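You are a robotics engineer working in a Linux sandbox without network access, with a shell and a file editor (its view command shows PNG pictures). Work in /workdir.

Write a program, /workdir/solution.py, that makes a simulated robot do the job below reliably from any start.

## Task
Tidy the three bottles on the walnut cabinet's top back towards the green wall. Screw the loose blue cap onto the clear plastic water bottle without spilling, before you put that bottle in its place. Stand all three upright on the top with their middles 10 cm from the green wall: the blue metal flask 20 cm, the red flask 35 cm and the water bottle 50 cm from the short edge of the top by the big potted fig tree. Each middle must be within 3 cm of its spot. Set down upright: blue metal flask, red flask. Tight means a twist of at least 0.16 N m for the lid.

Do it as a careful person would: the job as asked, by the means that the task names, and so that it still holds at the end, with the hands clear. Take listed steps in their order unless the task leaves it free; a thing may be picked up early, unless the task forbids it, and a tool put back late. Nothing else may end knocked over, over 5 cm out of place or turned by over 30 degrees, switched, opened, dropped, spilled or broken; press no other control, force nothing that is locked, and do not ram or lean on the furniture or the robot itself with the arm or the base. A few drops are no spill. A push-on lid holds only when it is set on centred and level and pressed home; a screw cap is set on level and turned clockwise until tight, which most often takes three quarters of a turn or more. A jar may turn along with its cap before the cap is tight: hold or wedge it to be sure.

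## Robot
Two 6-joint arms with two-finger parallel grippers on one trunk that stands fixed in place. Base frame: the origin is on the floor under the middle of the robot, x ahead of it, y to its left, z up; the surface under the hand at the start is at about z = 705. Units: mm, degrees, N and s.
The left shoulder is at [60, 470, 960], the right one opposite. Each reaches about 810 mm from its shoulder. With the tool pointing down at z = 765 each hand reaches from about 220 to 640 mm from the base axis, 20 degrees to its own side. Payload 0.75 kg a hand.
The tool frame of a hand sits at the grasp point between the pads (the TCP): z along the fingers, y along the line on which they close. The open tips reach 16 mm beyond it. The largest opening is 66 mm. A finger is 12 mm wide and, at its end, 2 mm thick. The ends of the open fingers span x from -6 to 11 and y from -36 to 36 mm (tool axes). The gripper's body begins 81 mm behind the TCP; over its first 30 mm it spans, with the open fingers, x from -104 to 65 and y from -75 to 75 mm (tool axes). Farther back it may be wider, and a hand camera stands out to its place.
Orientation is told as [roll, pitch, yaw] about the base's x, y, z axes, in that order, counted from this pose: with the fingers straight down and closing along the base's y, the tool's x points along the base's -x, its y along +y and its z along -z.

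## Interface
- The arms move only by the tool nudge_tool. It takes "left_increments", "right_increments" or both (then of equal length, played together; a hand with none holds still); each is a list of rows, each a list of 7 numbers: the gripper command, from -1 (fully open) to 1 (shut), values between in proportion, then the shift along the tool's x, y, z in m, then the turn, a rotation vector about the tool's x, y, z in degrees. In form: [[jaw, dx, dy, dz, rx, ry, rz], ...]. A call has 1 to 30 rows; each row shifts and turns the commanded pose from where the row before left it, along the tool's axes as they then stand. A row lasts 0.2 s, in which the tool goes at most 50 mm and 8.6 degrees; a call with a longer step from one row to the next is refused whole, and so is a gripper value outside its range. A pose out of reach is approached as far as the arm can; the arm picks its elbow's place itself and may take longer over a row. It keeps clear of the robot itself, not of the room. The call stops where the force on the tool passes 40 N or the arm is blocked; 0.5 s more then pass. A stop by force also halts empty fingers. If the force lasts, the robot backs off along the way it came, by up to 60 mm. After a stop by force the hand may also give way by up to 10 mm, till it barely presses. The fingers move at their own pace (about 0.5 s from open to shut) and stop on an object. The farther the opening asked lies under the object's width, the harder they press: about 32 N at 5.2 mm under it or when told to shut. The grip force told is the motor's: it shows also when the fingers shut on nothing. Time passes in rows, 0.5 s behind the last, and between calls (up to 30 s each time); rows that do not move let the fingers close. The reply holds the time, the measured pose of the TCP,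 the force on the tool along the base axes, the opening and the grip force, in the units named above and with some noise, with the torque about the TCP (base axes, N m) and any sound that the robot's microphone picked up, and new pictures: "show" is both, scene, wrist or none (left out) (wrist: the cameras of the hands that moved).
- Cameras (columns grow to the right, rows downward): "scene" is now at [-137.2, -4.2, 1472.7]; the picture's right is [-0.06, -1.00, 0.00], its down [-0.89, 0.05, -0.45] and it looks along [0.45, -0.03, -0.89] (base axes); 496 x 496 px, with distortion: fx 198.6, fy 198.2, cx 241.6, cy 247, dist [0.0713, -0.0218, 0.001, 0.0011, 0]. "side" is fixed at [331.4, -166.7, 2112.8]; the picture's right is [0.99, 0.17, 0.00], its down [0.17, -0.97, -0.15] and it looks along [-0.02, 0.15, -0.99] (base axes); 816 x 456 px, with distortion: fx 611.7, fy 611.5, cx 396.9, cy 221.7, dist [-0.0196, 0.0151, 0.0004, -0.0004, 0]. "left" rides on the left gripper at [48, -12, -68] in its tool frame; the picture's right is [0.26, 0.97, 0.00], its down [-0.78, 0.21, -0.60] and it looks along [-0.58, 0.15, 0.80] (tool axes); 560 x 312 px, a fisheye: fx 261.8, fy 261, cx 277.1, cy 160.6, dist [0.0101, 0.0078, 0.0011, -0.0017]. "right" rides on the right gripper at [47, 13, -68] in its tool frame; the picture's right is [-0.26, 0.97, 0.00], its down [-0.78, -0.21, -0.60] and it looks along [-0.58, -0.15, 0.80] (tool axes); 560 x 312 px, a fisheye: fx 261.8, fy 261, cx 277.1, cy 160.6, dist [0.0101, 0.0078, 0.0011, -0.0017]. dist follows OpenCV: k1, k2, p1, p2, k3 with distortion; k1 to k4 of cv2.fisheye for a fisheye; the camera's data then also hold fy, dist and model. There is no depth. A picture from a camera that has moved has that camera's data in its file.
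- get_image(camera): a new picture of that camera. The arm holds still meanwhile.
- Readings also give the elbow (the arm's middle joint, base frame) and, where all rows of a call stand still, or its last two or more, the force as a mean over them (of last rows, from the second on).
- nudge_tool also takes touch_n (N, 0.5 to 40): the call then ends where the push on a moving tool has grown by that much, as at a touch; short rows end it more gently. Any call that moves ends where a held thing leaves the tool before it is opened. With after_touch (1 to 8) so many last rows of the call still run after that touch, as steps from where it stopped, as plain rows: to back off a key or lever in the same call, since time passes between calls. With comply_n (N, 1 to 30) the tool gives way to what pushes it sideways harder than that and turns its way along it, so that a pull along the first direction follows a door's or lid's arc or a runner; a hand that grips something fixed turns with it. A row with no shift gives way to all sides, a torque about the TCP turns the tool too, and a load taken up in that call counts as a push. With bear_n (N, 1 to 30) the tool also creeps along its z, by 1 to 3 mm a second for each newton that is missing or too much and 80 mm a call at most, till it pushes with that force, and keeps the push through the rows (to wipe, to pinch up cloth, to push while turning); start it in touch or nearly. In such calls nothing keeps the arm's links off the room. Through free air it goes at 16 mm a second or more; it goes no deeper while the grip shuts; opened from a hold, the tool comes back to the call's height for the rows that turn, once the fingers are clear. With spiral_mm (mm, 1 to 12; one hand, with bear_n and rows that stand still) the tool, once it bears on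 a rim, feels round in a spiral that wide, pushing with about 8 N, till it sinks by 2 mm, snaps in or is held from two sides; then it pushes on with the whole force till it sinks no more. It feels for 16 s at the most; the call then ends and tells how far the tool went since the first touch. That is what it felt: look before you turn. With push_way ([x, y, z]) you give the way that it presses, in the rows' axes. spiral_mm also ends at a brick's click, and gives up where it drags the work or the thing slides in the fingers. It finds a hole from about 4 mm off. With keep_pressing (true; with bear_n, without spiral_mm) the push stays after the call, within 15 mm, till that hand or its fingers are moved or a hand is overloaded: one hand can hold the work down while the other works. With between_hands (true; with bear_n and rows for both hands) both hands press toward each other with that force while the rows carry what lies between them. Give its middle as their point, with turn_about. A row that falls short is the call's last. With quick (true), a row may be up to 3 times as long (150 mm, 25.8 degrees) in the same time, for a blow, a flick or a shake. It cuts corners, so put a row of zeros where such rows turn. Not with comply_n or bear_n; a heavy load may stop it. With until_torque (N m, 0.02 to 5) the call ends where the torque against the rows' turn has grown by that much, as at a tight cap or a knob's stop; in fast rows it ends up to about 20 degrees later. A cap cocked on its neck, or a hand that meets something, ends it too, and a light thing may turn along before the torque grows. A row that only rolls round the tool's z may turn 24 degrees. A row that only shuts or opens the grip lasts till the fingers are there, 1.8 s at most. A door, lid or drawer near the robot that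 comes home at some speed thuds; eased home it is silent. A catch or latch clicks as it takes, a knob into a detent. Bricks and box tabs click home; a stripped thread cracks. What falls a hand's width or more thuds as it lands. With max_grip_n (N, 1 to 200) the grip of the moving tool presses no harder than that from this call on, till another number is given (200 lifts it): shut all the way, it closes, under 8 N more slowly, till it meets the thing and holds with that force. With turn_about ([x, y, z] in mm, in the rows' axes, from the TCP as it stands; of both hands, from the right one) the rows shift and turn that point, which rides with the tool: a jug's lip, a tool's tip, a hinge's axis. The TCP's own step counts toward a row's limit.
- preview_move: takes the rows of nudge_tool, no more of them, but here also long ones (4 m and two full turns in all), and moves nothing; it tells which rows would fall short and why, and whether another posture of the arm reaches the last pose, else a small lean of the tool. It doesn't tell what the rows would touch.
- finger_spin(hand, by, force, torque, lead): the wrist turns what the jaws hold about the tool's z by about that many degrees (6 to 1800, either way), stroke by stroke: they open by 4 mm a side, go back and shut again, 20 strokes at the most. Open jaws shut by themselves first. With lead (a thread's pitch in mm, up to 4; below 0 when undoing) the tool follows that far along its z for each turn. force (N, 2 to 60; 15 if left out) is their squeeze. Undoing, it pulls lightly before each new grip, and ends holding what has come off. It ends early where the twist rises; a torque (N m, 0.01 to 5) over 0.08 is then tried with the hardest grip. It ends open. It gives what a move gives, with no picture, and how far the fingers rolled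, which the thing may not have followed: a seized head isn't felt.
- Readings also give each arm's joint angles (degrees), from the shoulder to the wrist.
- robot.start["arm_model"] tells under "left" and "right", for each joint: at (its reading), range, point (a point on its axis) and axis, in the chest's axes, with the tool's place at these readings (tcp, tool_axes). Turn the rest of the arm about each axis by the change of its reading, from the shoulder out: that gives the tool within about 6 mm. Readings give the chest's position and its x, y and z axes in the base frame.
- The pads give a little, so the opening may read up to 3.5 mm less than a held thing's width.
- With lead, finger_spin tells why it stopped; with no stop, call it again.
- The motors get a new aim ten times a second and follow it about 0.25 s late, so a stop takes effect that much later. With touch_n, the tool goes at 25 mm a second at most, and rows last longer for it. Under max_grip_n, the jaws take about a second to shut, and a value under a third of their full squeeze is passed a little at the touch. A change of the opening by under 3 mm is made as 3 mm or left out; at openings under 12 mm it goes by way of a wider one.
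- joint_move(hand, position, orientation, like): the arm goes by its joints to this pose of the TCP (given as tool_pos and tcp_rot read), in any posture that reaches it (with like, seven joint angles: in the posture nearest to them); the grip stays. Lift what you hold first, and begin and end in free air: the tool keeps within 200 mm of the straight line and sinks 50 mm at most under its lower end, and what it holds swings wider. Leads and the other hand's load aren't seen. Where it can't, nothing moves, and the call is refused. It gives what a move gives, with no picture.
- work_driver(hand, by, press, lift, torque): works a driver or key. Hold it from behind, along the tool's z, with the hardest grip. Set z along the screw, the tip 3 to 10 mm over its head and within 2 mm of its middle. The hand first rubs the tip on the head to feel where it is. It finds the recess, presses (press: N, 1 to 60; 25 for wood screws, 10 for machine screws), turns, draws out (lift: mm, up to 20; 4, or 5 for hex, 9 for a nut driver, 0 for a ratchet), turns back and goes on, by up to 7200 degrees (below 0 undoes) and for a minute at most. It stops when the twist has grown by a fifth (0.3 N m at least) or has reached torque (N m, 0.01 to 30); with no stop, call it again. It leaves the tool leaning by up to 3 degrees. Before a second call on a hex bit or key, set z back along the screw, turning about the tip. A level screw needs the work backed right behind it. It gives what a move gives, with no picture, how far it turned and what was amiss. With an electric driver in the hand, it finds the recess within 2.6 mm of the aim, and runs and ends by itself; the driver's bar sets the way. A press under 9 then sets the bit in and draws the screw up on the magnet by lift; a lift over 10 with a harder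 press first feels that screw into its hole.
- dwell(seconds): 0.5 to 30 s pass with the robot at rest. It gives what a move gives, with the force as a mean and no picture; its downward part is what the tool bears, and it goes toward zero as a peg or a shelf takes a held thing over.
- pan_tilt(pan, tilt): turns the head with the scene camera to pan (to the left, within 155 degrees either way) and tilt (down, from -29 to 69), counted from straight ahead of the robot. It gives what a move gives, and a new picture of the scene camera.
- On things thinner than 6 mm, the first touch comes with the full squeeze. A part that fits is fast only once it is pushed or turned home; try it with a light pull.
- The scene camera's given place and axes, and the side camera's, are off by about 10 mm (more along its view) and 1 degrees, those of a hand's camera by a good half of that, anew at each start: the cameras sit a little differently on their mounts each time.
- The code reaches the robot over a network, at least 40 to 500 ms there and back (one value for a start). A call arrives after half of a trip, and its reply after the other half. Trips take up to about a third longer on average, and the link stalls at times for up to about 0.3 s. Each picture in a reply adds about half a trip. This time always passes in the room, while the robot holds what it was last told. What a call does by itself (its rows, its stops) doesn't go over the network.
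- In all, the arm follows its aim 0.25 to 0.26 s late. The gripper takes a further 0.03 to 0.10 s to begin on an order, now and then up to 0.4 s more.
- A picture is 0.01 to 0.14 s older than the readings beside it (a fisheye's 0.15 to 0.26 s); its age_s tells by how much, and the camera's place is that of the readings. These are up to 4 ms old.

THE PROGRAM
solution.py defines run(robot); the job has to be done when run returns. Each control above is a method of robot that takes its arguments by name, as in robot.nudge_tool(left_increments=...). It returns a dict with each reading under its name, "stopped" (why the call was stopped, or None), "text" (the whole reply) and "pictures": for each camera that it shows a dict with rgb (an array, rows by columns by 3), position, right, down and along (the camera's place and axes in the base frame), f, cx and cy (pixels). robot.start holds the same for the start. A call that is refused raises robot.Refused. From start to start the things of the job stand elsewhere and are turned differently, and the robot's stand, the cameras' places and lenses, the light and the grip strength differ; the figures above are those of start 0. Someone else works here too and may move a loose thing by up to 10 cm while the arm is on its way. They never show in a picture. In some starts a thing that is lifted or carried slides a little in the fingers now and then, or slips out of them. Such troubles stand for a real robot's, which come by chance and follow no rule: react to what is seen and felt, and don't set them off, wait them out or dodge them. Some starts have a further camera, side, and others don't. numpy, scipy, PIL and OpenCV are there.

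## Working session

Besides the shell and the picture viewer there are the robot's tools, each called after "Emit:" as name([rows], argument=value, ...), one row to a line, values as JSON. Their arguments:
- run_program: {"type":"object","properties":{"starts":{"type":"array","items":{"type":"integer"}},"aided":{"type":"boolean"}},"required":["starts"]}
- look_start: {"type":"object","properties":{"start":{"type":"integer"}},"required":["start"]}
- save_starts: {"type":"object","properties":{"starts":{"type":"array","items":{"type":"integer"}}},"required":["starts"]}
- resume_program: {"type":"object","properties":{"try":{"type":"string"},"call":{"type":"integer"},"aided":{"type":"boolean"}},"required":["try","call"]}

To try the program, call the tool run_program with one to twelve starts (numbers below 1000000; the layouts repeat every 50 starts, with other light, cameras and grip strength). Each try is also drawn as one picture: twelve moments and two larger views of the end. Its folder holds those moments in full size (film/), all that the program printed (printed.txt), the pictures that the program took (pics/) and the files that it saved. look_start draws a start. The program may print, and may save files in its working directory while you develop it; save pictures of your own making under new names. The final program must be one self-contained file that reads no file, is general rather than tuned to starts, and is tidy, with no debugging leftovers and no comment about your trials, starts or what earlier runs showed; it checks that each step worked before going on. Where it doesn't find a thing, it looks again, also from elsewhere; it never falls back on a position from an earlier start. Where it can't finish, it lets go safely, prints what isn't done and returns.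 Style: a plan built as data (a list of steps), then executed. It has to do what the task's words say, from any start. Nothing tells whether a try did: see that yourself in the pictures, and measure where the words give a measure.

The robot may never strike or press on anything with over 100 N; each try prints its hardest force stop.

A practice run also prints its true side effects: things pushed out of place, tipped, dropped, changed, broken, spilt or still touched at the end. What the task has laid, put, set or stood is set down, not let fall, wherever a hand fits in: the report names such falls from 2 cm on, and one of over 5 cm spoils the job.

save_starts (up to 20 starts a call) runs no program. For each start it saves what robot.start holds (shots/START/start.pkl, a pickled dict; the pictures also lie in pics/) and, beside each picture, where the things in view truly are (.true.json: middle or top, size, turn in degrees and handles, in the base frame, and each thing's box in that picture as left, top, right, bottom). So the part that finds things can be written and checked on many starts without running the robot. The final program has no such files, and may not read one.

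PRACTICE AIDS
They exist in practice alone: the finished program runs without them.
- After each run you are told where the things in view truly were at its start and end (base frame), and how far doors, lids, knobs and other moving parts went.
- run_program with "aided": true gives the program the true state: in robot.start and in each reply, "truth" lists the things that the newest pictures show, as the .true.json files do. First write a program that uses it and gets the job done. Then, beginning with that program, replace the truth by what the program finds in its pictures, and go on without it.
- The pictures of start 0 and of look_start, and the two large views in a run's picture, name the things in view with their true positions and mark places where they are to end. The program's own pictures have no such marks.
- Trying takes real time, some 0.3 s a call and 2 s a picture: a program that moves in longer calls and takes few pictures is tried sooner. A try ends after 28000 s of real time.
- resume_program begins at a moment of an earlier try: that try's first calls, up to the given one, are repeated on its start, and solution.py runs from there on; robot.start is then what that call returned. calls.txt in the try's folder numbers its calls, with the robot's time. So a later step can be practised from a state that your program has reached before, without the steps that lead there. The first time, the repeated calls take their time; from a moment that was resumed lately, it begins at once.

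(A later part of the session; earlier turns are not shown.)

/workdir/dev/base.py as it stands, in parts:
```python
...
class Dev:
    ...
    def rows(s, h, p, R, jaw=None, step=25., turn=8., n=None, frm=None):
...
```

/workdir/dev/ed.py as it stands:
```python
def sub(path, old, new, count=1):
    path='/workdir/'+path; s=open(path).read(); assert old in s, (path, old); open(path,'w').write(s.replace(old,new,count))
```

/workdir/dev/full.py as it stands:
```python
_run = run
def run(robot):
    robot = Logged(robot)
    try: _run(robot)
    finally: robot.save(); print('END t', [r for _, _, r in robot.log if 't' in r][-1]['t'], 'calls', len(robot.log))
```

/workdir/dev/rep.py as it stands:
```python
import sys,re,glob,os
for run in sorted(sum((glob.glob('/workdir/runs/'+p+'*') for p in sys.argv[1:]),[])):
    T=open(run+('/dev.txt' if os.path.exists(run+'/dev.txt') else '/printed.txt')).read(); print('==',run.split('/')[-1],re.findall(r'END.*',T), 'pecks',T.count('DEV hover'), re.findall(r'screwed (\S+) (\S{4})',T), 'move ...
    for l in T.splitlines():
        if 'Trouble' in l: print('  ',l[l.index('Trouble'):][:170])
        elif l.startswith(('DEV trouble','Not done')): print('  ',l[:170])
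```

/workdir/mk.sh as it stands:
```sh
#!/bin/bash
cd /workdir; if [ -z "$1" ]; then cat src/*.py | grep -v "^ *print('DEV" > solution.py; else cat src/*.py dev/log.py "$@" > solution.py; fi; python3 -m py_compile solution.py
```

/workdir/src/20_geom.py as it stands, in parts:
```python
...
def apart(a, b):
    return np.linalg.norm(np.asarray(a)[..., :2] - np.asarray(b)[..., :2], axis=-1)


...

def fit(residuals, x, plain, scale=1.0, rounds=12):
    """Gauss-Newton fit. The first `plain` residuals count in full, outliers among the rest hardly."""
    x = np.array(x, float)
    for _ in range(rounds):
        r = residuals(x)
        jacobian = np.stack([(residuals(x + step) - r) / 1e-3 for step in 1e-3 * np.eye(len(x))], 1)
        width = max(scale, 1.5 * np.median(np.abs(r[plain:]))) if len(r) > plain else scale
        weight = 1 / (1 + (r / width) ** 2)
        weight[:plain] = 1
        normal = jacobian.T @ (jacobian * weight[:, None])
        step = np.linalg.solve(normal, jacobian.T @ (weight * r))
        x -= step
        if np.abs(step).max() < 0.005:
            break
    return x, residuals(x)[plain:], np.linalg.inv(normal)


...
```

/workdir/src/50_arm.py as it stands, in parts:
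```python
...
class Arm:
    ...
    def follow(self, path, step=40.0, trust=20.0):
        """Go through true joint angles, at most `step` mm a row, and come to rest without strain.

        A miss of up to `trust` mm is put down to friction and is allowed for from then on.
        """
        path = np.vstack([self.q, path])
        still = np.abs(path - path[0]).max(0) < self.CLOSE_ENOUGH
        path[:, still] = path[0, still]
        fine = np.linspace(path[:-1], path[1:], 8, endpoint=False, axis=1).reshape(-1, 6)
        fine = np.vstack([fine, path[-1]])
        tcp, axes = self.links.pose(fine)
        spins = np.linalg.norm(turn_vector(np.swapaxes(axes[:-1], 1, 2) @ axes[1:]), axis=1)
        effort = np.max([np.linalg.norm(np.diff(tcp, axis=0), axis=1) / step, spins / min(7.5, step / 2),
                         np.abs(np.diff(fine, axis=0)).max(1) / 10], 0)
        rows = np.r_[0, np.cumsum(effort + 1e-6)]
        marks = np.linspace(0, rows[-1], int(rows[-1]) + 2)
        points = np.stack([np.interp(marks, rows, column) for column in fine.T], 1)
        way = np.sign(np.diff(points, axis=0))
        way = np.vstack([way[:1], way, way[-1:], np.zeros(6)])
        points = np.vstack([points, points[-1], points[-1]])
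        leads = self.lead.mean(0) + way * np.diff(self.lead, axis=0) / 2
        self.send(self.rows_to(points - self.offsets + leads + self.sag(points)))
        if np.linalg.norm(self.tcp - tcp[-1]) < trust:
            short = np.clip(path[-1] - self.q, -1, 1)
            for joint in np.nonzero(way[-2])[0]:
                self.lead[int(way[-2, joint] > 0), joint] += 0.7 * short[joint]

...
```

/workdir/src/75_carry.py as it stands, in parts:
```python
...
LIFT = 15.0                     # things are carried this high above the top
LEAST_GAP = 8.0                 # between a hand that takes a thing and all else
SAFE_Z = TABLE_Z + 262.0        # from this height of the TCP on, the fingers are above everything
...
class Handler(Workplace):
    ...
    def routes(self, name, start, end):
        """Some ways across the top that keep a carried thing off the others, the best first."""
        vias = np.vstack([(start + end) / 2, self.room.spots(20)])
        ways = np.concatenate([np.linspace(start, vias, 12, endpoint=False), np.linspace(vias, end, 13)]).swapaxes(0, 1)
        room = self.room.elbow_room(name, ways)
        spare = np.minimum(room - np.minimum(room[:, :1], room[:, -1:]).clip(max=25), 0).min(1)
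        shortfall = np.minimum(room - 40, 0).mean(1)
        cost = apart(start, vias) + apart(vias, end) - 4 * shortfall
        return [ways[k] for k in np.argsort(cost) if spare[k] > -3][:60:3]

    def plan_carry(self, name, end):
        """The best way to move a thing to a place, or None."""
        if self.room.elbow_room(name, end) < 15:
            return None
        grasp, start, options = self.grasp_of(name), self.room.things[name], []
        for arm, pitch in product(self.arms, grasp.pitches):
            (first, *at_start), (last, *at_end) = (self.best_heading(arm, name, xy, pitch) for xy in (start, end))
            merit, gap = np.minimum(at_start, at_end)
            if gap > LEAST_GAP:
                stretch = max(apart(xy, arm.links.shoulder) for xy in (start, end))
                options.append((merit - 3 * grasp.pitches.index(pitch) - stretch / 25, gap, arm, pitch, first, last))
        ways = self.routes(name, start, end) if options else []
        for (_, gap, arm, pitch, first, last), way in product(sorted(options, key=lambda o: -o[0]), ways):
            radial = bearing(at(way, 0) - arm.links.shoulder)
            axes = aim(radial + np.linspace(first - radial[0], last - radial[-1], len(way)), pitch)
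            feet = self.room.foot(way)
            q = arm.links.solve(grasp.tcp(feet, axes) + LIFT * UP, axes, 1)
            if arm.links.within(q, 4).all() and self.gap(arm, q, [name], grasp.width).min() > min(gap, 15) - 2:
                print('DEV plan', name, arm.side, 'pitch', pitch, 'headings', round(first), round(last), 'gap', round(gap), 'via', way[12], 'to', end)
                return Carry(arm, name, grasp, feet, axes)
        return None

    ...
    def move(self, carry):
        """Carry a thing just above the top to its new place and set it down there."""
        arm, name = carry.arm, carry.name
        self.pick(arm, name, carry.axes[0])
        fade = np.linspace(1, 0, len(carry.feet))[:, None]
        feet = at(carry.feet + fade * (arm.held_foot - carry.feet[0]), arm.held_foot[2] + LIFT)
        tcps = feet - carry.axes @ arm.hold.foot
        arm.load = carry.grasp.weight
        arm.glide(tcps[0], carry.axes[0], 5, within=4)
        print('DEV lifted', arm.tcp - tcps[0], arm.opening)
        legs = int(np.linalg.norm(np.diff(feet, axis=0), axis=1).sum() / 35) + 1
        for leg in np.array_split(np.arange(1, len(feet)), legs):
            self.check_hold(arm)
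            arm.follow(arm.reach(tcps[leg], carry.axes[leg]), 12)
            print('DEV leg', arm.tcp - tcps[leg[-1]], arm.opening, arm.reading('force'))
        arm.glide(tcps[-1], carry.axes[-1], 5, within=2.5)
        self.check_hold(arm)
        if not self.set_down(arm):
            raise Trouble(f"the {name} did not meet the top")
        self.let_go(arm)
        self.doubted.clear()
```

View /tmp/m.png

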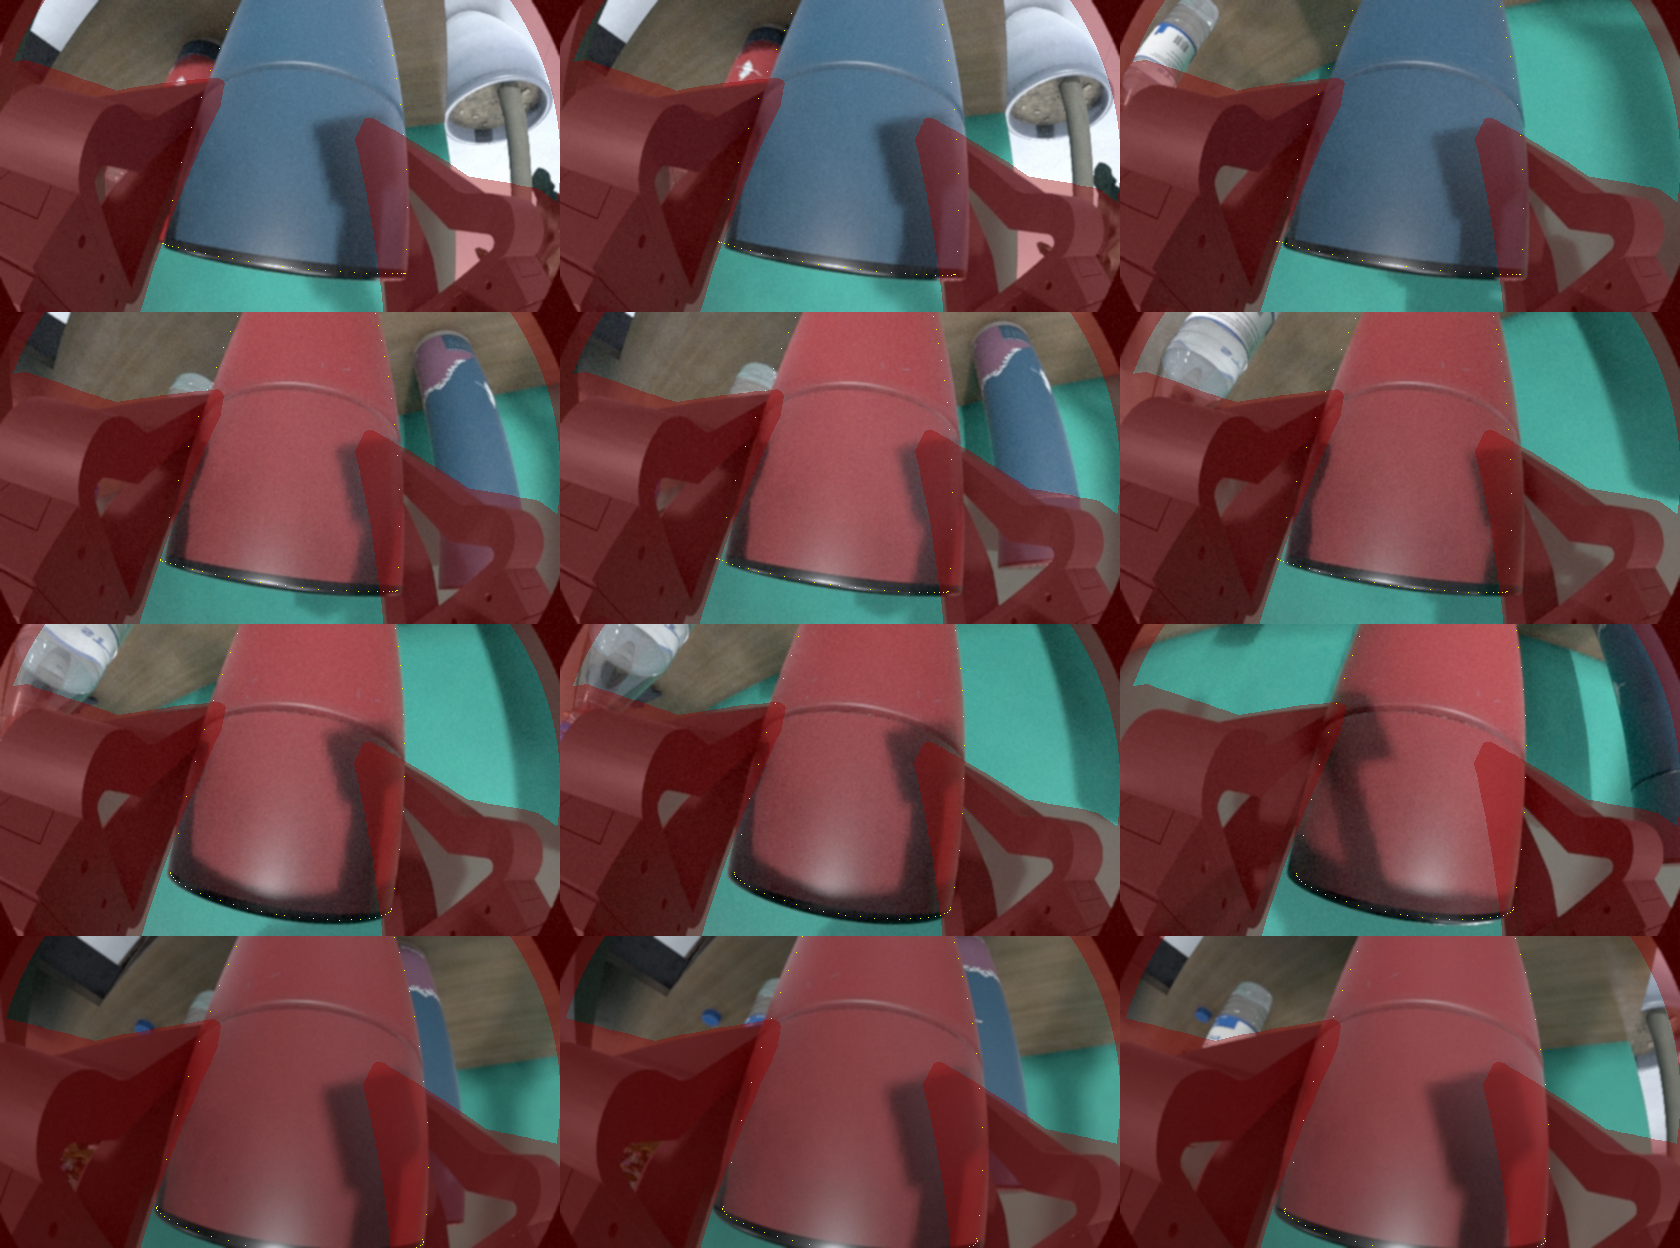

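```bash
cd /workdir; cat > /tmp/e.py <<'E'
exec(open('/workdir/dev/ed.py').read())
sub('src/20_geom.py','''def fit(residuals''','''def evenly(points, lengths):
    """Evenly spaced points, at most 1 apart, on a path whose stretches have the given lengths."""
    run = np.r_[0, np.cumsum(lengths + 1e-6)]
    marks = np.linspace(0, run[-1], int(run[-1]) + 2)
    return np.stack([np.interp(marks, run, column) for column in points.T], 1)


def fit(residuals''')
sub('src/50_arm.py','''        rows = np.r_[0, np.cumsum(effort + 1e-6)]
        marks = np.linspace(0, rows[-1], int(rows[-1]) + 2)
        points = np.stack([np.interp(marks, rows, column) for column in fine.T], 1)
''','''        points = evenly(fine, effort)
''')
sub('src/75_carry.py','''        return [ways[k] for k in np.argsort(cost) if spare[k] > -3][:60:3]
''','''        best = [ways[k] for k in np.argsort(cost) if spare[k] > -3][:60:3]
        return [evenly(way, 3 * apart(way[:-1], way[1:]) / LEG) for way in best]
''')
sub('src/75_carry.py','''LEAST_GAP = 8.0 ''','''LEG = 26.0                      # and this far between checks of the grip
LEAST_GAP = 8.0 ''')
sub('src/75_carry.py','''        legs = int(np.linalg.norm(np.diff(feet, axis=0), axis=1).sum() / 35) + 1
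        for leg in np.array_split(np.arange(1, len(feet)), legs):
''','''        for leg in np.array_split(np.arange(1, len(feet)), (len(feet) + 1) // 3):
''')
sub('src/75_carry.py',"'via', way[12]","'via', way[len(way) // 2]")
E
python3 /tmp/e.py; cat dev/plansim.py | head -60; ./mk.sh dev/full.py; (time python3 dev/plansim.py) 2>&1 | tail -50
```

```text
exec(open('/workdir/dev/new.py').read())
import time, io, contextlib, sys
def mk(i,cls=Arranger):
    l=LAY[i]; w=cls(Fake(load(0))); w.room=Room(np.array([l['wx'],l['ey'],705.]),0,{n:np.array(l[k],float)[:2] for n,k in KEY.items()})
    for a in w.arms: a.read_q=w.rest_q(a)
    return w
def sim(w):
    out=[]
    def mv(c): out.append('%s>%s(%s%d)'%(KEY[c.name],c.feet[-1,:2].round().astype(int).tolist(),c.arm.side[0],round(np.degrees(np.arcsin(-c.axes[0][2,2]))))); w.room.things[c.name]=c.feet[-1,:2]
    w.move=mv; w.survey=lambda:None
    try:
        st=w.make_room(); out.append('CAP h%d g%d c%d'%(st.heading,w.room.clearance(*st.hand,but=[BOTTLE]),w.cap_gap(w.room.things[CAP],st.xy,st.hand))); w.loose.remove(CAP); del w.room.things[CAP]
        for n in (BLUE,RED,BOTTLE):
            for k in range(4):
                c=w.next_for_placing(n)
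                if c.name==n: out.append(KEY[n]+'(%s%d)'%(c.arm.side[0],round(np.degrees(np.arcsin(-c.axes[0][2,2]))))); w.room.things[n]=c.feet[-1,:2]; break
                mv(c)
    except Trouble as e: out.append('TROUBLE '+str(e))
    return ' '.join(out)
if __name__=='__main__':
  for i in map(int,sys.argv[1:]) if sys.argv[1:] else range(40):
    t=time.time()
    with contextlib.redirect_stdout(io.StringIO()): o=sim(mk(i))
    print(i,'%.0fs'%(time.time()-t),o,flush=True)
0 3s red>[320, 270](l58) bottle>[420, -110](r90) CAP h-50 g49 c34 blue(l58) red(l58) bottle(r62)
1 2s red>[380, 170](l58) bottle>[340, -50](r75) CAP h-69 g36 c29 blue(l58) red(l58) bottle(r62)
2 4s cap>[300, -280](r62) bottle>[400, -100](r75) CAP h-47 g39 c39 blue(l58) red(l58) bottle(r62)
3 4s cap>[300, -220](r90) bottle>[360, -60](r90) CAP h-60 g35 c40 blue(l58) red(l58) bottle(r62)
4 1s red>[450, 80](l58) CAP h-74 g36 c35 blue(l58) red(r44) bottle(r62)
5 5s cap>[320, -230](r75) red>[380, 130](l58) CAP h-61 g40 c29 blue(l58) red(l58) bottle(r62)
6 5s cap>[300, -260](r62) bottle>[420, -140](r75) CAP h-43 g47 c33 blue(l58) red(l58) bottle(r62)
7 2s red>[450, 90](l58) bottle>[350, -50](r75) CAP h-64 g38 c29 blue(l58) red(l50) bottle(r62)
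8 2s bottle>[420, -140](r90) CAP h-79 g41 c39 blue(l58) red(l58) bottle(r62)
9 4s cap>[480, -240](r75) bottle>[400, -100](r75) CAP h-91 g31 c37 blue(l58) red(l58) bottle(r62)
10 1s red>[450, 40](l58) CAP h-72 g37 c20 blue(l58) red(r44) bottle(r62)
11 3s cap>[350, -230](r62) CAP h-40 g15 c30 blue(l50) red(l50) bottle(r62)
12 5s cap>[320, -210](r62) red>[440, 90](l58) CAP h-56 g41 c29 blue(l58) red(l58) bottle(r62)
13 1s red>[450, 70](l58) CAP h-61 g41 c33 blue(l58) red(l50) bottle(r62)
14 3s cap>[350, -300](r62) CAP h-46 g24 c33 blue(l58) red(r44) bottle(r62)
15 6s cap>[320, -190](r90) red>[460, 10](l58) CAP h-79 g39 c31 blue(l58) red(r58) bottle(r62)
16 5s cap>[290, -290](r62) bottle>[410, -170](r90) CAP h-41 g38 c29 blue(l58) red(l58) bottle(r62)
17 4s cap>[340, -200](r90) bottle>[360, -60](r62) CAP h-60 g40 c34 blue(l58) red(l58) bottle(r62)
18 5s cap>[300, -280](r75) bottle>[360, -120](r75) CAP h-63 g39 c39 blue(l58) red(r50) bottle(r62)
19 1s red>[470, 40](l58) CAP h-64 g40 c16 blue(l58) red(r44) bottle(r62)
20 3s cap>[390, -270](r75) bottle>[350, -130](r90) CAP h-60 g27 c38 blue(l58) red(l50) bottle(r62)
21 5s cap>[340, -160](r75) red>[440, 140](l58) CAP h-96 g42 c31 blue(l58) red(l58) bottle(r62)
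22 5s cap>[300, -300](r62) bottle>[380, -180](r90) CAP h-47 g24 c28 blue(l58) red(r58) bottle(r62)
23 4s cap>[480, -280](r75) bottle>[340, -180](r75) CAP h-66 g31 c39 blue(l58) red(l58) bottle(r62)
24 11s bottle>[420, -180](r75) cap>[300, -280](r75) CAP h-53 g39 c30 blue(l58) red(l58) bottle(r62)
25 2s red>[450, 100](l58) bottle>[430, -120](r75) CAP h-57 g43 c35 blue(l58) red(l44) bottle(r62)
26 5s cap>[320, -300](r62) bottle>[400, -180](r90) CAP h-50 g40 c29 blue(l58) red(r58) bottle(r62)
27 6s cap>[320, -280](r62) red>[320, 220](l58) CAP h-62 g53 c33 blue(l58) red(l58) bottle(r62)
28 2s bottle>[420, -120](r90) CAP h-74 g41 c38 blue(l58) red(l58) bottle(r62)
29 2s red>[420, 40](l58) CAP h-56 g28 c12 blue(l58) red(r58) bottle(r62)
30 7s red>[500, -80](r58) bottle>[400, -140](r90) CAP h-48 g41 c38 blue(l58) red(r58) bottle(r62)
31 2s bottle>[440, -130](r75) CAP h-41 g40 c27 blue(l58) red(l58) bottle(r62)
32 7s bottle>[400, -170](r90) cap>[300, -290](r62) CAP h-42 g26 c30 blue(l58) red(l58) bottle(r62)
33 4s cap>[340, -160](r75) red>[440, 140](l58) CAP h-102 g32 c34 blue(l58) red(l58) bottle(r62)
34 2s red>[450, 40](l58) bottle>[350, -60](r90) CAP h-57 g24 c35 blue(l58) red(l44) bottle(r62)
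35 3s cap>[350, -260](r62) CAP h-65 g20 c31 blue(l58) red(r44) bottle(r62)
36 3s cap>[370, -250](r90) bottle>[410, -110](r75) CAP h-42 g40 c33 blue(l58) red(l50) bottle(r62)
37 3s red>[380, 160](l58) bottle>[360, -60](r90) CAP h-60 g40 c27 blue(l58) red(l58) bottle(r62)
38 5s cap>[300, -230](r75) CAP h-40 g15 c28 blue(l58) red(l58) bottle(r62)
39 4s red>[460, -10](l58) bottle>[340, -50](r90) CAP h-69 g32 c29 blue(l58) red(l58) bottle(r62)

real	2m29.707s
user	2m20.202s
sys	0m8.779s
```

Emit:
run_program(starts=[14,15,17,18,19,20,21,22])

```text
start 14: the program ran to its end; ended at 516 s after 328 calls; force stops 0; side effects: none; picture: runs/032_start14/film.png
truly, at the start (base frame, mm): vacuum flask middle [344.0, 234.0, 806.0], turned 51.0 degrees; narrow walnut top top [460.0, 18.0, 705.0], turned -90.0 degrees; vacuum flask middle [390.0, 31.0, 806.0], turned -130.0 degrees; water bottle middle [379.0, -153.0, 811.0], turned 176.0 degrees; flask cap middle [390.0, 31.0, 906.0], turned -130.0 degrees; flask cap middle [344.0, 234.0, 906.0], turned 51.0 degrees; lid middle [292.0, -230.0, 711.0], turned -90.0 degrees
truly, at the end (base frame, mm): vacuum flask middle [561.0, 146.0, 806.0], turned 58.0 degrees; narrow walnut top top [460.0, 18.0, 705.0], turned -90.0 degrees; vacuum flask middle [550.0, 2.0, 806.0], turned -134.0 degrees; water bottle middle [547.0, -153.0, 811.0], turned 162.0 degrees
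END t 516.1 calls 329

start 15: the program ran to its end; ended at 375 s after 175 calls; force stops 2, the hardest at 40 N; side effects: none; picture: runs/032_start15/film.png
truly, at the start (base frame, mm): vacuum flask middle [385.0, 224.0, 806.0], turned -134.0 degrees; narrow walnut top top [410.0, -31.0, 705.0], turned -90.0 degrees; vacuum flask middle [274.0, 45.0, 806.0], turned 21.0 degrees; water bottle middle [326.0, -62.0, 811.0], turned 127.0 degrees; flask cap middle [274.0, 45.0, 906.0], turned 21.0 degrees; flask cap middle [385.0, 224.0, 906.0], turned -134.0 degrees; lid middle [300.0, -176.0, 711.0], turned -90.0 degrees
truly, at the end (base frame, mm): vacuum flask middle [385.0, 224.0, 806.0], turned -134.0 degrees; narrow walnut top top [410.0, -31.0, 705.0], turned -90.0 degrees; vacuum flask middle [274.0, 46.0, 806.0], turned 19.0 degrees; water bottle middle [326.0, -62.0, 811.0], turned 127.0 degrees; flask cap middle [385.0, 224.0, 906.0], turned -134.0 degrees; flask cap middle [274.0, 46.0, 906.0], turned 19.0 degrees; dark cloth middle [404.0, -603.0, 721.0], its own corners [[384.0, -583.0, 706.0], [333.0, -640.0, 721.0], [461.0, -710.0, 706.0], [463.0, -563.0, 706.0]], 37% lying open
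Trouble: the left arm was stopped: stopped in row 8 (left hand): the force on the tool passed its limit at 40 N (the readings are from after the stop); the commanded pose is now the measured one.
Trouble: the bottle is not in front of the left hand.
Trouble: the bottle is not in front of the left hand.
Trouble: the bottle is not in front of the left hand.
Trouble: the bottle is not in front of the left hand.
Trouble: the bottle is not in front of the left hand.
Trouble: the bottle is not in front of the left hand.
Trouble: the left arm was stopped: stopped in row 7 (left hand): the force on the tool passed its limit at 40 N (the readings are from after the stop); the commanded pose is now the measured one.
Not done: screw the cap onto the water bottle; stand the blue flask on its spot; stand the red flask on its spot; stand the water bottle on its spot; check the whole row.
END t 374.9 calls 176

start 17: the program ran to its end; ended at 620 s after 359 calls; force stops 0; side effects: none; picture: runs/032_start17/film.png
truly, at the start (base frame, mm): vacuum flask middle [293.0, 301.0, 806.0], turned -25.0 degrees; narrow walnut top top [410.0, 118.0, 705.0], turned -90.0 degrees; vacuum flask middle [388.0, 172.0, 806.0], turned 150.0 degrees; water bottle middle [327.0, 58.0, 811.0], turned -106.0 degrees; flask cap middle [293.0, 301.0, 906.0], turned -25.0 degrees; flask cap middle [388.0, 172.0, 906.0], turned 150.0 degrees; lid middle [331.0, -130.0, 711.0], turned -90.0 degrees
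truly, at the end (base frame, mm): vacuum flask middle [504.0, 251.0, 806.0], turned -37.0 degrees; narrow walnut top top [410.0, 118.0, 705.0], turned -90.0 degrees; vacuum flask middle [502.0, 97.0, 806.0], turned 177.0 degrees; water bottle middle [503.0, -50.0, 811.0], turned -127.0 degrees; flask cap middle [504.0, 251.0, 906.0], turned -37.0 degrees; dark cloth middle [404.0, -453.0, 721.0], its own corners [[383.0, -433.0, 706.0], [333.0, -490.0, 721.0], [461.0, -560.0, 706.0], [463.0, -413.0, 706.0]], 37% lying open; pothos in a red pot middle [362.0, -712.0, 884.0], turned -90.0 degrees
END t 619.4 calls 360

start 18: the program ran to its end; ended at 597 s after 351 calls; force stops 0; side effects: none; picture: runs/032_start18/film.png
truly, at the start (base frame, mm): vacuum flask middle [279.0, 270.0, 806.0], turned -105.0 degrees; narrow walnut top top [410.0, 19.0, 705.0], turned -90.0 degrees; vacuum flask middle [366.0, 120.0, 806.0], turned -83.0 degrees; water bottle middle [372.0, -39.0, 811.0], turned 131.0 degrees; flask cap middle [366.0, 120.0, 906.0], turned -83.0 degrees; flask cap middle [279.0, 270.0, 906.0], turned -105.0 degrees; lid middle [300.0, -128.0, 711.0], turned -90.0 degrees
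truly, at the end (base frame, mm): vacuum flask middle [512.0, 144.0, 806.0], turned -128.0 degrees; narrow walnut top top [410.0, 19.0, 705.0], turned -90.0 degrees; vacuum flask middle [506.0, 2.0, 806.0], turned -98.0 degrees; water bottle middle [505.0, -148.0, 811.0], turned 113.0 degrees; lid middle [505.0, -148.0, 915.0], turned 138.0 degrees; dark cloth middle [404.0, -553.0, 721.0], its own corners [[384.0, -533.0, 706.0], [333.0, -590.0, 721.0], [461.0, -660.0, 706.0], [463.0, -513.0, 706.0]], 37% lying open; flask cap middle [512.0, 144.0, 906.0], turned -128.0 degrees
END t 596.8 calls 352

start 19: the program ran to its end; ended at 710 s after 429 calls; force stops 0; side effects: none; picture: runs/032_start19/film.png
truly, at the start (base frame, mm): vacuum flask middle [393.0, 191.0, 806.0], turned -18.0 degrees; narrow walnut top top [460.0, 18.0, 705.0], turned -90.0 degrees; vacuum flask middle [335.0, 36.0, 806.0], turned 96.0 degrees; water bottle middle [352.0, -142.0, 811.0], turned -161.0 degrees; flask cap middle [335.0, 36.0, 906.0], turned 96.0 degrees; flask cap middle [393.0, 191.0, 906.0], turned -18.0 degrees; lid middle [350.0, -258.0, 711.0], turned -90.0 degrees
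truly, at the end (base frame, mm): vacuum flask middle [554.0, 146.0, 806.0], turned -15.0 degrees; narrow walnut top top [460.0, 18.0, 705.0], turned -90.0 degrees; vacuum flask middle [560.0, -1.0, 806.0], turned 142.0 degrees; water bottle middle [551.0, -148.0, 811.0], turned -177.0 degrees
Trouble: the blue flask has slid in the left hand.
Trouble: the red flask is not in front of the left hand.
Trouble: the red flask is not in front of the left hand.
Trouble: the red flask is not in front of the left hand.
Trouble: the red flask is not in front of the left hand.
Trouble: the red flask is not in front of the left hand.
Trouble: the red flask is not in front of the left hand.
Trouble: the red flask is not in front of the left hand.
END t 710.2 calls 430

start 20: the program ran to its end; ended at 654 s after 377 calls; force stops 0; side effects: none; picture: runs/032_start20/film.png
truly, at the start (base frame, mm): vacuum flask middle [326.0, 133.0, 806.0], turned 95.0 degrees; narrow walnut top top [460.0, 68.0, 705.0], turned -90.0 degrees; vacuum flask middle [419.0, 20.0, 806.0], turned 121.0 degrees; water bottle middle [307.0, -111.0, 811.0], turned -47.0 degrees; flask cap middle [326.0, 133.0, 906.0], turned 95.0 degrees; flask cap middle [419.0, 20.0, 906.0], turned 121.0 degrees; lid middle [350.0, -223.0, 711.0], turned -90.0 degrees
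truly, at the end (base frame, mm): vacuum flask middle [558.0, 189.0, 806.0], turned 125.0 degrees; narrow walnut top top [460.0, 68.0, 705.0], turned -90.0 degrees; vacuum flask middle [540.0, 41.0, 806.0], turned 151.0 degrees; water bottle middle [550.0, -102.0, 811.0], turned -66.0 degrees; dark cloth middle [454.0, -503.0, 721.0], its own corners [[433.0, -483.0, 706.0], [383.0, -540.0, 721.0], [511.0, -610.0, 706.0], [513.0, -463.0, 706.0]], 37% lying open; flask cap middle [558.0, 189.0, 906.0], turned 125.0 degrees
Trouble: the blue flask has slid in the left hand.
Trouble: the red flask has slid in the left hand.
END t 653.9 calls 378

start 21: the program ran to its end; ended at 698 s after 386 calls; force stops 0; side effects: none; picture: runs/032_start21/film.png
truly, at the start (base frame, mm): vacuum flask middle [376.0, 314.0, 806.0], turned 119.0 degrees; narrow walnut top top [410.0, 118.0, 705.0], turned -90.0 degrees; vacuum flask middle [329.0, 70.0, 806.0], turned 52.0 degrees; water bottle middle [297.0, -34.0, 811.0], turned 117.0 degrees; flask cap middle [329.0, 70.0, 906.0], turned 52.0 degrees; flask cap middle [376.0, 314.0, 906.0], turned 119.0 degrees; lid middle [331.0, -130.0, 711.0], turned -90.0 degrees
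truly, at the end (base frame, mm): vacuum flask middle [507.0, 249.0, 806.0], turned 105.0 degrees; narrow walnut top top [410.0, 118.0, 705.0], turned -90.0 degrees; vacuum flask middle [507.0, 100.0, 806.0], turned 93.0 degrees; water bottle middle [503.0, -47.0, 811.0], turned 98.0 degrees; flask cap middle [507.0, 249.0, 906.0], turned 105.0 degrees; dark cloth middle [404.0, -453.0, 721.0], its own corners [[383.0, -433.0, 706.0], [333.0, -490.0, 721.0], [461.0, -560.0, 706.0], [463.0, -413.0, 706.0]], 37% lying open; pothos in a red pot middle [362.0, -712.0, 884.0], turned -90.0 degrees
END t 698.0 calls 387

start 22: the program ran to its end; ended at 793 s after 512 calls; force stops 0; side effects: none; picture: runs/032_start22/film.png
truly, at the start (base frame, mm): vacuum flask middle [273.0, 270.0, 806.0], turned 128.0 degrees; narrow walnut top top [410.0, 19.0, 705.0], turned -90.0 degrees; vacuum flask middle [302.0, 81.0, 806.0], turned 37.0 degrees; water bottle middle [373.0, -61.0, 811.0], turned -144.0 degrees; flask cap middle [302.0, 81.0, 906.0], turned 37.0 degrees; flask cap middle [273.0, 270.0, 906.0], turned 128.0 degrees; lid middle [300.0, -142.0, 711.0], turned -90.0 degrees
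truly, at the end (base frame, mm): vacuum flask middle [514.0, 147.0, 806.0], turned 86.0 degrees; narrow walnut top top [410.0, 19.0, 705.0], turned -90.0 degrees; vacuum flask middle [508.0, -1.0, 806.0], turned 71.0 degrees; water bottle middle [504.0, -148.0, 811.0], turned -162.0 degrees; lid middle [504.0, -148.0, 915.0], turned 146.0 degrees; dark cloth middle [404.0, -553.0, 721.0], its own corners [[384.0, -533.0, 706.0], [333.0, -590.0, 721.0], [461.0, -660.0, 706.0], [463.0, -513.0, 706.0]], 37% lying open; flask cap middle [514.0, 147.0, 906.0], turned 86.0 degrees
Trouble: the red flask has slid in the left hand.
END t 792.9 calls 513
```

```bash
cd /workdir; python3 dev/rep.py 032; cut -c1-260 runs/032_start15/dev.txt | head -70
```

```text
== 032_start14 ['END t 516.1 calls 329'] pecks 1 [('275.0', '0.49')] moves 4
== 032_start15 ['END t 374.9 calls 176'] pecks 0 [] moves 0
   Trouble: the left arm was stopped: stopped in row 8 (left hand): the force on the tool passed its limit at 40 N (the readings are from after the stop); the commanded pose
   DEV trouble at #55 7 ['attempt', 'cap_bottle', 'new', 'take_hold', 'glide', 'follow', 'send']
   Trouble: the bottle is not in front of the left hand.
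   DEV trouble at #72 4 ['attempt', 'cap_bottle', 'new', 'take_hold']
   Trouble: the bottle is not in front of the left hand.
   DEV trouble at #89 4 ['attempt', 'cap_bottle', 'new', 'take_hold']
   Trouble: the bottle is not in front of the left hand.
   DEV trouble at #106 4 ['attempt', 'cap_bottle', 'new', 'take_hold']
   Trouble: the bottle is not in front of the left hand.
   DEV trouble at #123 4 ['attempt', 'cap_bottle', 'new', 'take_hold']
   Trouble: the bottle is not in front of the left hand.
   DEV trouble at #140 4 ['attempt', 'cap_bottle', 'new', 'take_hold']
   Trouble: the bottle is not in front of the left hand.
   DEV trouble at #157 4 ['attempt', 'cap_bottle', 'new', 'take_hold']
   Trouble: the left arm was stopped: stopped in row 7 (left hand): the force on the tool passed its limit at 40 N (the readings are from after the stop); the commanded pose
   DEV trouble at #172 7 ['attempt', 'cap_bottle', 'new', 'take_hold', 'glide', 'follow', 'send']
   Not done: screw the cap onto the water bottle; stand the blue flask on its spot; stand the red flask on its spot; stand the water bottle on its spot; check the whole row.
== 032_start17 ['END t 619.4 calls 360'] pecks 2 [('275.0', '0.48')] moves 5
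== 032_start18 ['END t 596.8 calls 352'] pecks 1 [('275.0', '0.54')] moves 5
== 032_start19 ['END t 710.2 calls 430'] pecks 1 [('275.0', '0.42')] moves 5
   Trouble: the blue flask has slid in the left hand.
   DEV trouble at #207 4 ['attempt', 'stand', 'move', 'check_hold']
   Trouble: the red flask is not in front of the left hand.
   DEV trouble at #268 5 ['attempt', 'stand', 'move', 'pick', 'sight']
   Trouble: the red flask is not in front of the left hand.
   DEV trouble at #278 5 ['attempt', 'stand', 'move', 'pick', 'sight']
   Trouble: the red flask is not in front of the left hand.
   DEV trouble at #288 5 ['attempt', 'stand', 'move', 'pick', 'sight']
   Trouble: the red flask is not in front of the left hand.
   DEV trouble at #298 5 ['attempt', 'stand', 'move', 'pick', 'sight']
   Trouble: the red flask is not in front of the left hand.
   DEV trouble at #308 5 ['attempt', 'stand', 'move', 'pick', 'sight']
   Trouble: the red flask is not in front of the left hand.
   DEV trouble at #320 5 ['attempt', 'stand', 'move', 'pick', 'sight']
   Trouble: the red flask is not in front of the left hand.
   DEV trouble at #330 5 ['attempt', 'stand', 'move', 'pick', 'sight']
== 032_start20 ['END t 653.9 calls 378'] pecks 1 [('275.0', '0.53')] moves 6
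   Trouble: the blue flask has slid in the left hand.
   DEV trouble at #226 4 ['attempt', 'stand', 'move', 'check_hold']
   Trouble: the red flask has slid in the left hand.
   DEV trouble at #326 4 ['attempt', 'stand', 'move', 'check_hold']
== 032_start21 ['END t 698.0 calls 387'] pecks 1 [('275.0', '0.48')] moves 6
== 032_start22 ['END t 792.9 calls 513'] pecks 4 [('275.0', '0.60')] moves 8
   Trouble: the red flask has slid in the left hand.
   DEV trouble at #405 4 ['attempt', 'stand', 'move', 'check_hold']
DEV [599.3 308.3 704.8] 0.584627777422241 dict_values([18, 21]) [array([-0.6, -0.2,  0.1, -1. ,  1.3,  3.2]), array([ 1.2, -0.1, -0.2, -0.9, -2.2, -2. ])]
Done: find the wall and the top's short edge.
DEV survey {'blue flask': ([385.0, 228.0], 1.79), 'red flask': ([381.0, 226.0], 0.91), 'water bottle': ([333.0, -52.0], 2.1), 'cap': ([305.0, -171.0], 1.17)}

CHECKPOINT 50 survey t 105.0
DEV station [333.1 -51.8] -78 [] -0.81
DEV glance blue flask 0.08 0.1 48; DEV glance red flask 0.0 0.0 115; DEV glance water bottle 1.09 1.08 4; DEV glance cap 0.41 0.4 9; Trouble: the left arm was stopped: stopped in row 8 (left hand): the force on the tool passed its limit at 40 N (the readings a
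DEV trouble at #55 7 ['attempt', 'cap_bottle', 'new', 'take_hold', 'glide', 'follow', 'send']
DEV survey {'blue flask': ([384.0, 228.0], 1.8), 'red flask': ([384.0, 231.0], 0.92), 'water bottle': ([332.0, -52.0], 2.13), 'cap': ([305.0, -171.0], 1.16)}

CHECKPOINT 61 survey t 128.5
DEV station [333.1 -51.8] -78 [] -0.81
DEV glance blue flask 0.08 0.1 48; DEV glance red flask 0.0 0.0 115; DEV glance water bottle 1.23 1.16 4; DEV glance cap 0.45 0.45 13; DEV side foot #73 None [333.1 -51.8]
Trouble: the bottle is not in front of the left hand.
DEV trouble at #72 4 ['attempt', 'cap_bottle', 'new', 'take_hold']
DEV survey {'blue flask': ([384.0, 228.0], 1.82), 'red flask': ([381.0, 228.0], 0.91), 'water bottle': ([332.0, -52.0], 2.15), 'cap': ([305.0, -171.0], 1.13)}

CHECKPOINT 78 survey t 164.2
DEV station [333.1 -51.8] -78 [] -0.81
DEV glance blue flask 0.09 0.12 48; DEV glance red flask 0.0 0.0 115; DEV glance water bottle 1.23 1.16 4; DEV glance cap 0.41 0.42 13; DEV side foot #90 None [333.1 -51.8]
Trouble: the bottle is not in front of the left hand.
DEV trouble at #89 4 ['attempt', 'cap_bottle', 'new', 'take_hold']
DEV survey {'blue flask': ([384.0, 226.0], 1.83), 'red flask': ([385.0, 229.0], 0.97), 'water bottle': ([330.0, -52.0], 2.12), 'cap': ([305.0, -170.0], 1.18)}

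CHECKPOINT 95 survey t 199.8
DEV station [333.1 -51.8] -78 [] -0.81
DEV glance blue flask 0.08 0.1 48; DEV glance red flask 0.0 0.0 115; DEV glance water bottle 1.15 1.16 4; DEV glance cap 0.45 0.45 13; DEV side foot #107 None [333.1 -51.8]
Trouble: the bottle is not in front of the left hand.
DEV trouble at #106 4 ['attempt', 'cap_bottle', 'new', 'take_hold']
DEV survey {'blue flask': ([384.0, 228.0], 1.8), 'red flask': ([382.0, 228.0], 0.9), 'water bottle': ([332.0, -52.0], 2.23), 'cap': ([305.0, -170.0], 1.16)}

CHECKPOINT 112 survey t 235.9
DEV station [333.1 -51.8] -78 [] -0.81
DEV glance blue flask 0.08 0.1 48; DEV glance red flask 0.0 0.0 115; DEV glance water bottle 1.17 1.15 4; DEV glance cap 0.47 0.45 9; DEV side foot #124 None [333.1 -51.8]
Trouble: the bottle is not in front of the left hand.
DEV trouble at #123 4 ['attempt', 'cap_bottle', 'new', 'take_hold']
DEV survey {'blue flask': ([384.0, 228.0], 1.84), 'red flask': ([381.0, 226.0], 0.94), 'water bottle': ([332.0, -52.0], 2.05), 'cap': ([305.0, -170.0], 1.16)}

CHECKPOINT 129 survey t 272.4
DEV station [333.1 -51.8] -78 [] -0.81
DEV glance blue flask 0.09 0.12 48; DEV glance red flask 0.0 0.0 115; DEV glance water bottle 1.14 1.14 4; DEV glance cap 0.47 0.45 13; DEV side foot #141 None [333.1 -51.8]
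Trouble: the bottle is not in front of the left hand.
DEV trouble at #140 4 ['attempt', 'cap_bottle', 'new', 'take_hold']
DEV survey {'blue flask': ([384.0, 228.0], 1.88), 'red flask': ([385.0, 231.0], 0.94), 'water bottle': ([332.0, -52.0], 2.08), 'cap': ([305.0, -170.0], 1.16)}

CHECKPOINT 146 survey t 308.7
DEV station [333.1 -51.8] -78 [] -0.81
DEV glance blue flask 0.08 0.1 48; DEV glance red flask 0.0 0.0 115; DEV glance water bottle 1.09 1.11 4; DEV glance cap 0.41 0.4 9; DEV side foot #158 None [333.1 -51.8]
Trouble: the bottle is not in front of the left hand.
DEV trouble at #157 4 ['attempt', 'cap_bottle', 'new', 'take_hold']
DEV survey {'blue flask': ([384.0, 228.0], 1.81), 'red flask': ([381.0, 228.0], 0.9), 'water bottle': ([332.0, -52.0], 2.22), 'cap': ([305.0, -170.0], 1.16)}

CHECKPOINT 163 survey t 344.8
DEV station [333.1 -51.8] -78 [] -0.81
DEV glance blue flask 0.08 0.1 48; DEV glance red flask 0.0 0.0 115; DEV glance water bottle 1.15 1.14 4; DEV glance cap 0.43 0.45 13; Trouble: the left arm was stopped: stopped in row 7 (left hand): the force on the tool passed its limit at 40 N (the readings
DEV trouble at #172 7 ['attempt', 'cap_bottle', 'new', 'take_hold', 'glide', 'follow', 'send']
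Not done: screw the cap onto the water bottle; stand the blue flask on its spot; stand the red flask on its spot; stand the water bottle on its spot; check the whole row.
END t 374.9 calls 176
```

View /workdir/runs/032_start15/film.png

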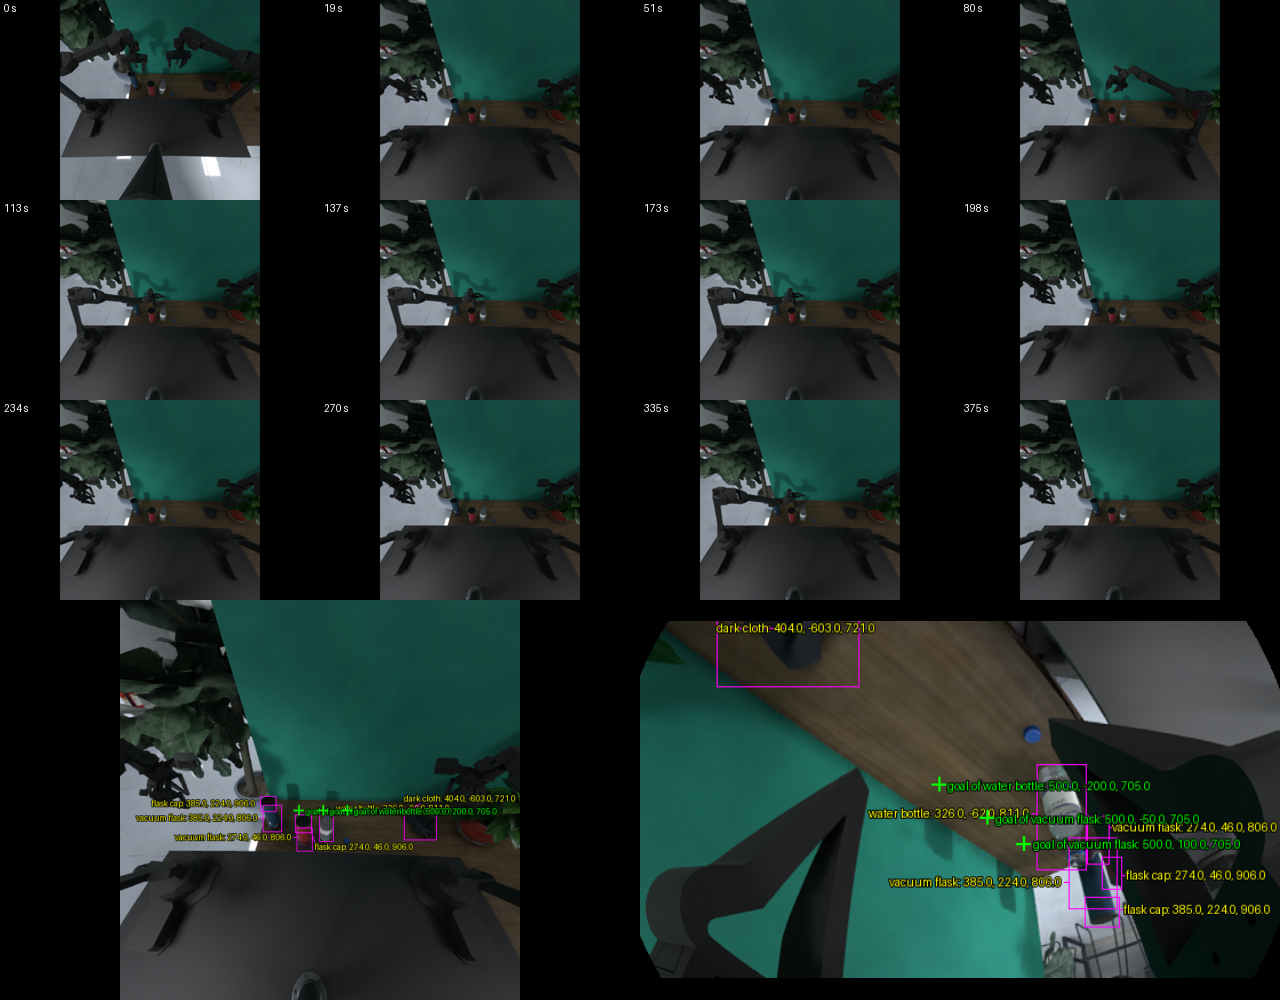

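```bash
cd /workdir; ls; ls src dev; wc -l src/*; cat mk.sh; ls runs | tail -30
```

```text
__pycache__
dev
mk.sh
pics
runs
shots
solution.py
src
start0
summ.py
dev:
base.py
cam.py
design.py
e1.py
e2.py
e3.py
e4.py
e5.py
e6.py
e7.py
e8.py
e9.py
ed.py
exp.py
feas.py
fing.py
fingerfit.py
fingerfit2.py
full.py
fuzz.py
kin.py
layouts.pkl
lib.py
log.py
mont.py
mounts.pkl
new.py
plansim.py
posefit.py
poses.pkl
rep.py
sight.pkl
state4.pkl
vis.py
x1.py
x2.py
x3.py
x4.py
x5.py
x6.py
x7.py
x8.py
x9.py
y1.py

src:
10_head.py
20_geom.py
30_space.py
40_cam.py
45_lines.py
47_things.py
50_arm.py
55_cal.py
70_job.py
75_carry.py
78_room.py
80_cap.py
90_plan.py
   29 src/10_head.py
  131 src/20_geom.py
   76 src/30_space.py
  130 src/40_cam.py
   95 src/45_lines.py
  117 src/47_things.py
  205 src/50_arm.py
   85 src/55_cal.py
  151 src/70_job.py
  215 src/75_carry.py
  170 src/78_room.py
  139 src/80_cap.py
   76 src/90_plan.py
 1619 total
#!/bin/bash
cd /workdir; if [ -z "$1" ]; then cat src/*.py | grep -v "^ *print('DEV" > solution.py; else cat src/*.py dev/log.py "$@" > solution.py; fi; python3 -m py_compile solution.py
023_start0
024_start0
025_start1
025_start3
026_start1
026_start16
026_start24
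027_start1
028_start1
029_start1
029_start2
029_start4
029_start5
029_start6
029_start7
030_start10
030_start11
030_start12
030_start13
030_start8
030_start9
031_start10
032_start14
032_start15
032_start17
032_start18
032_start19
032_start20
032_start21
032_start22
```

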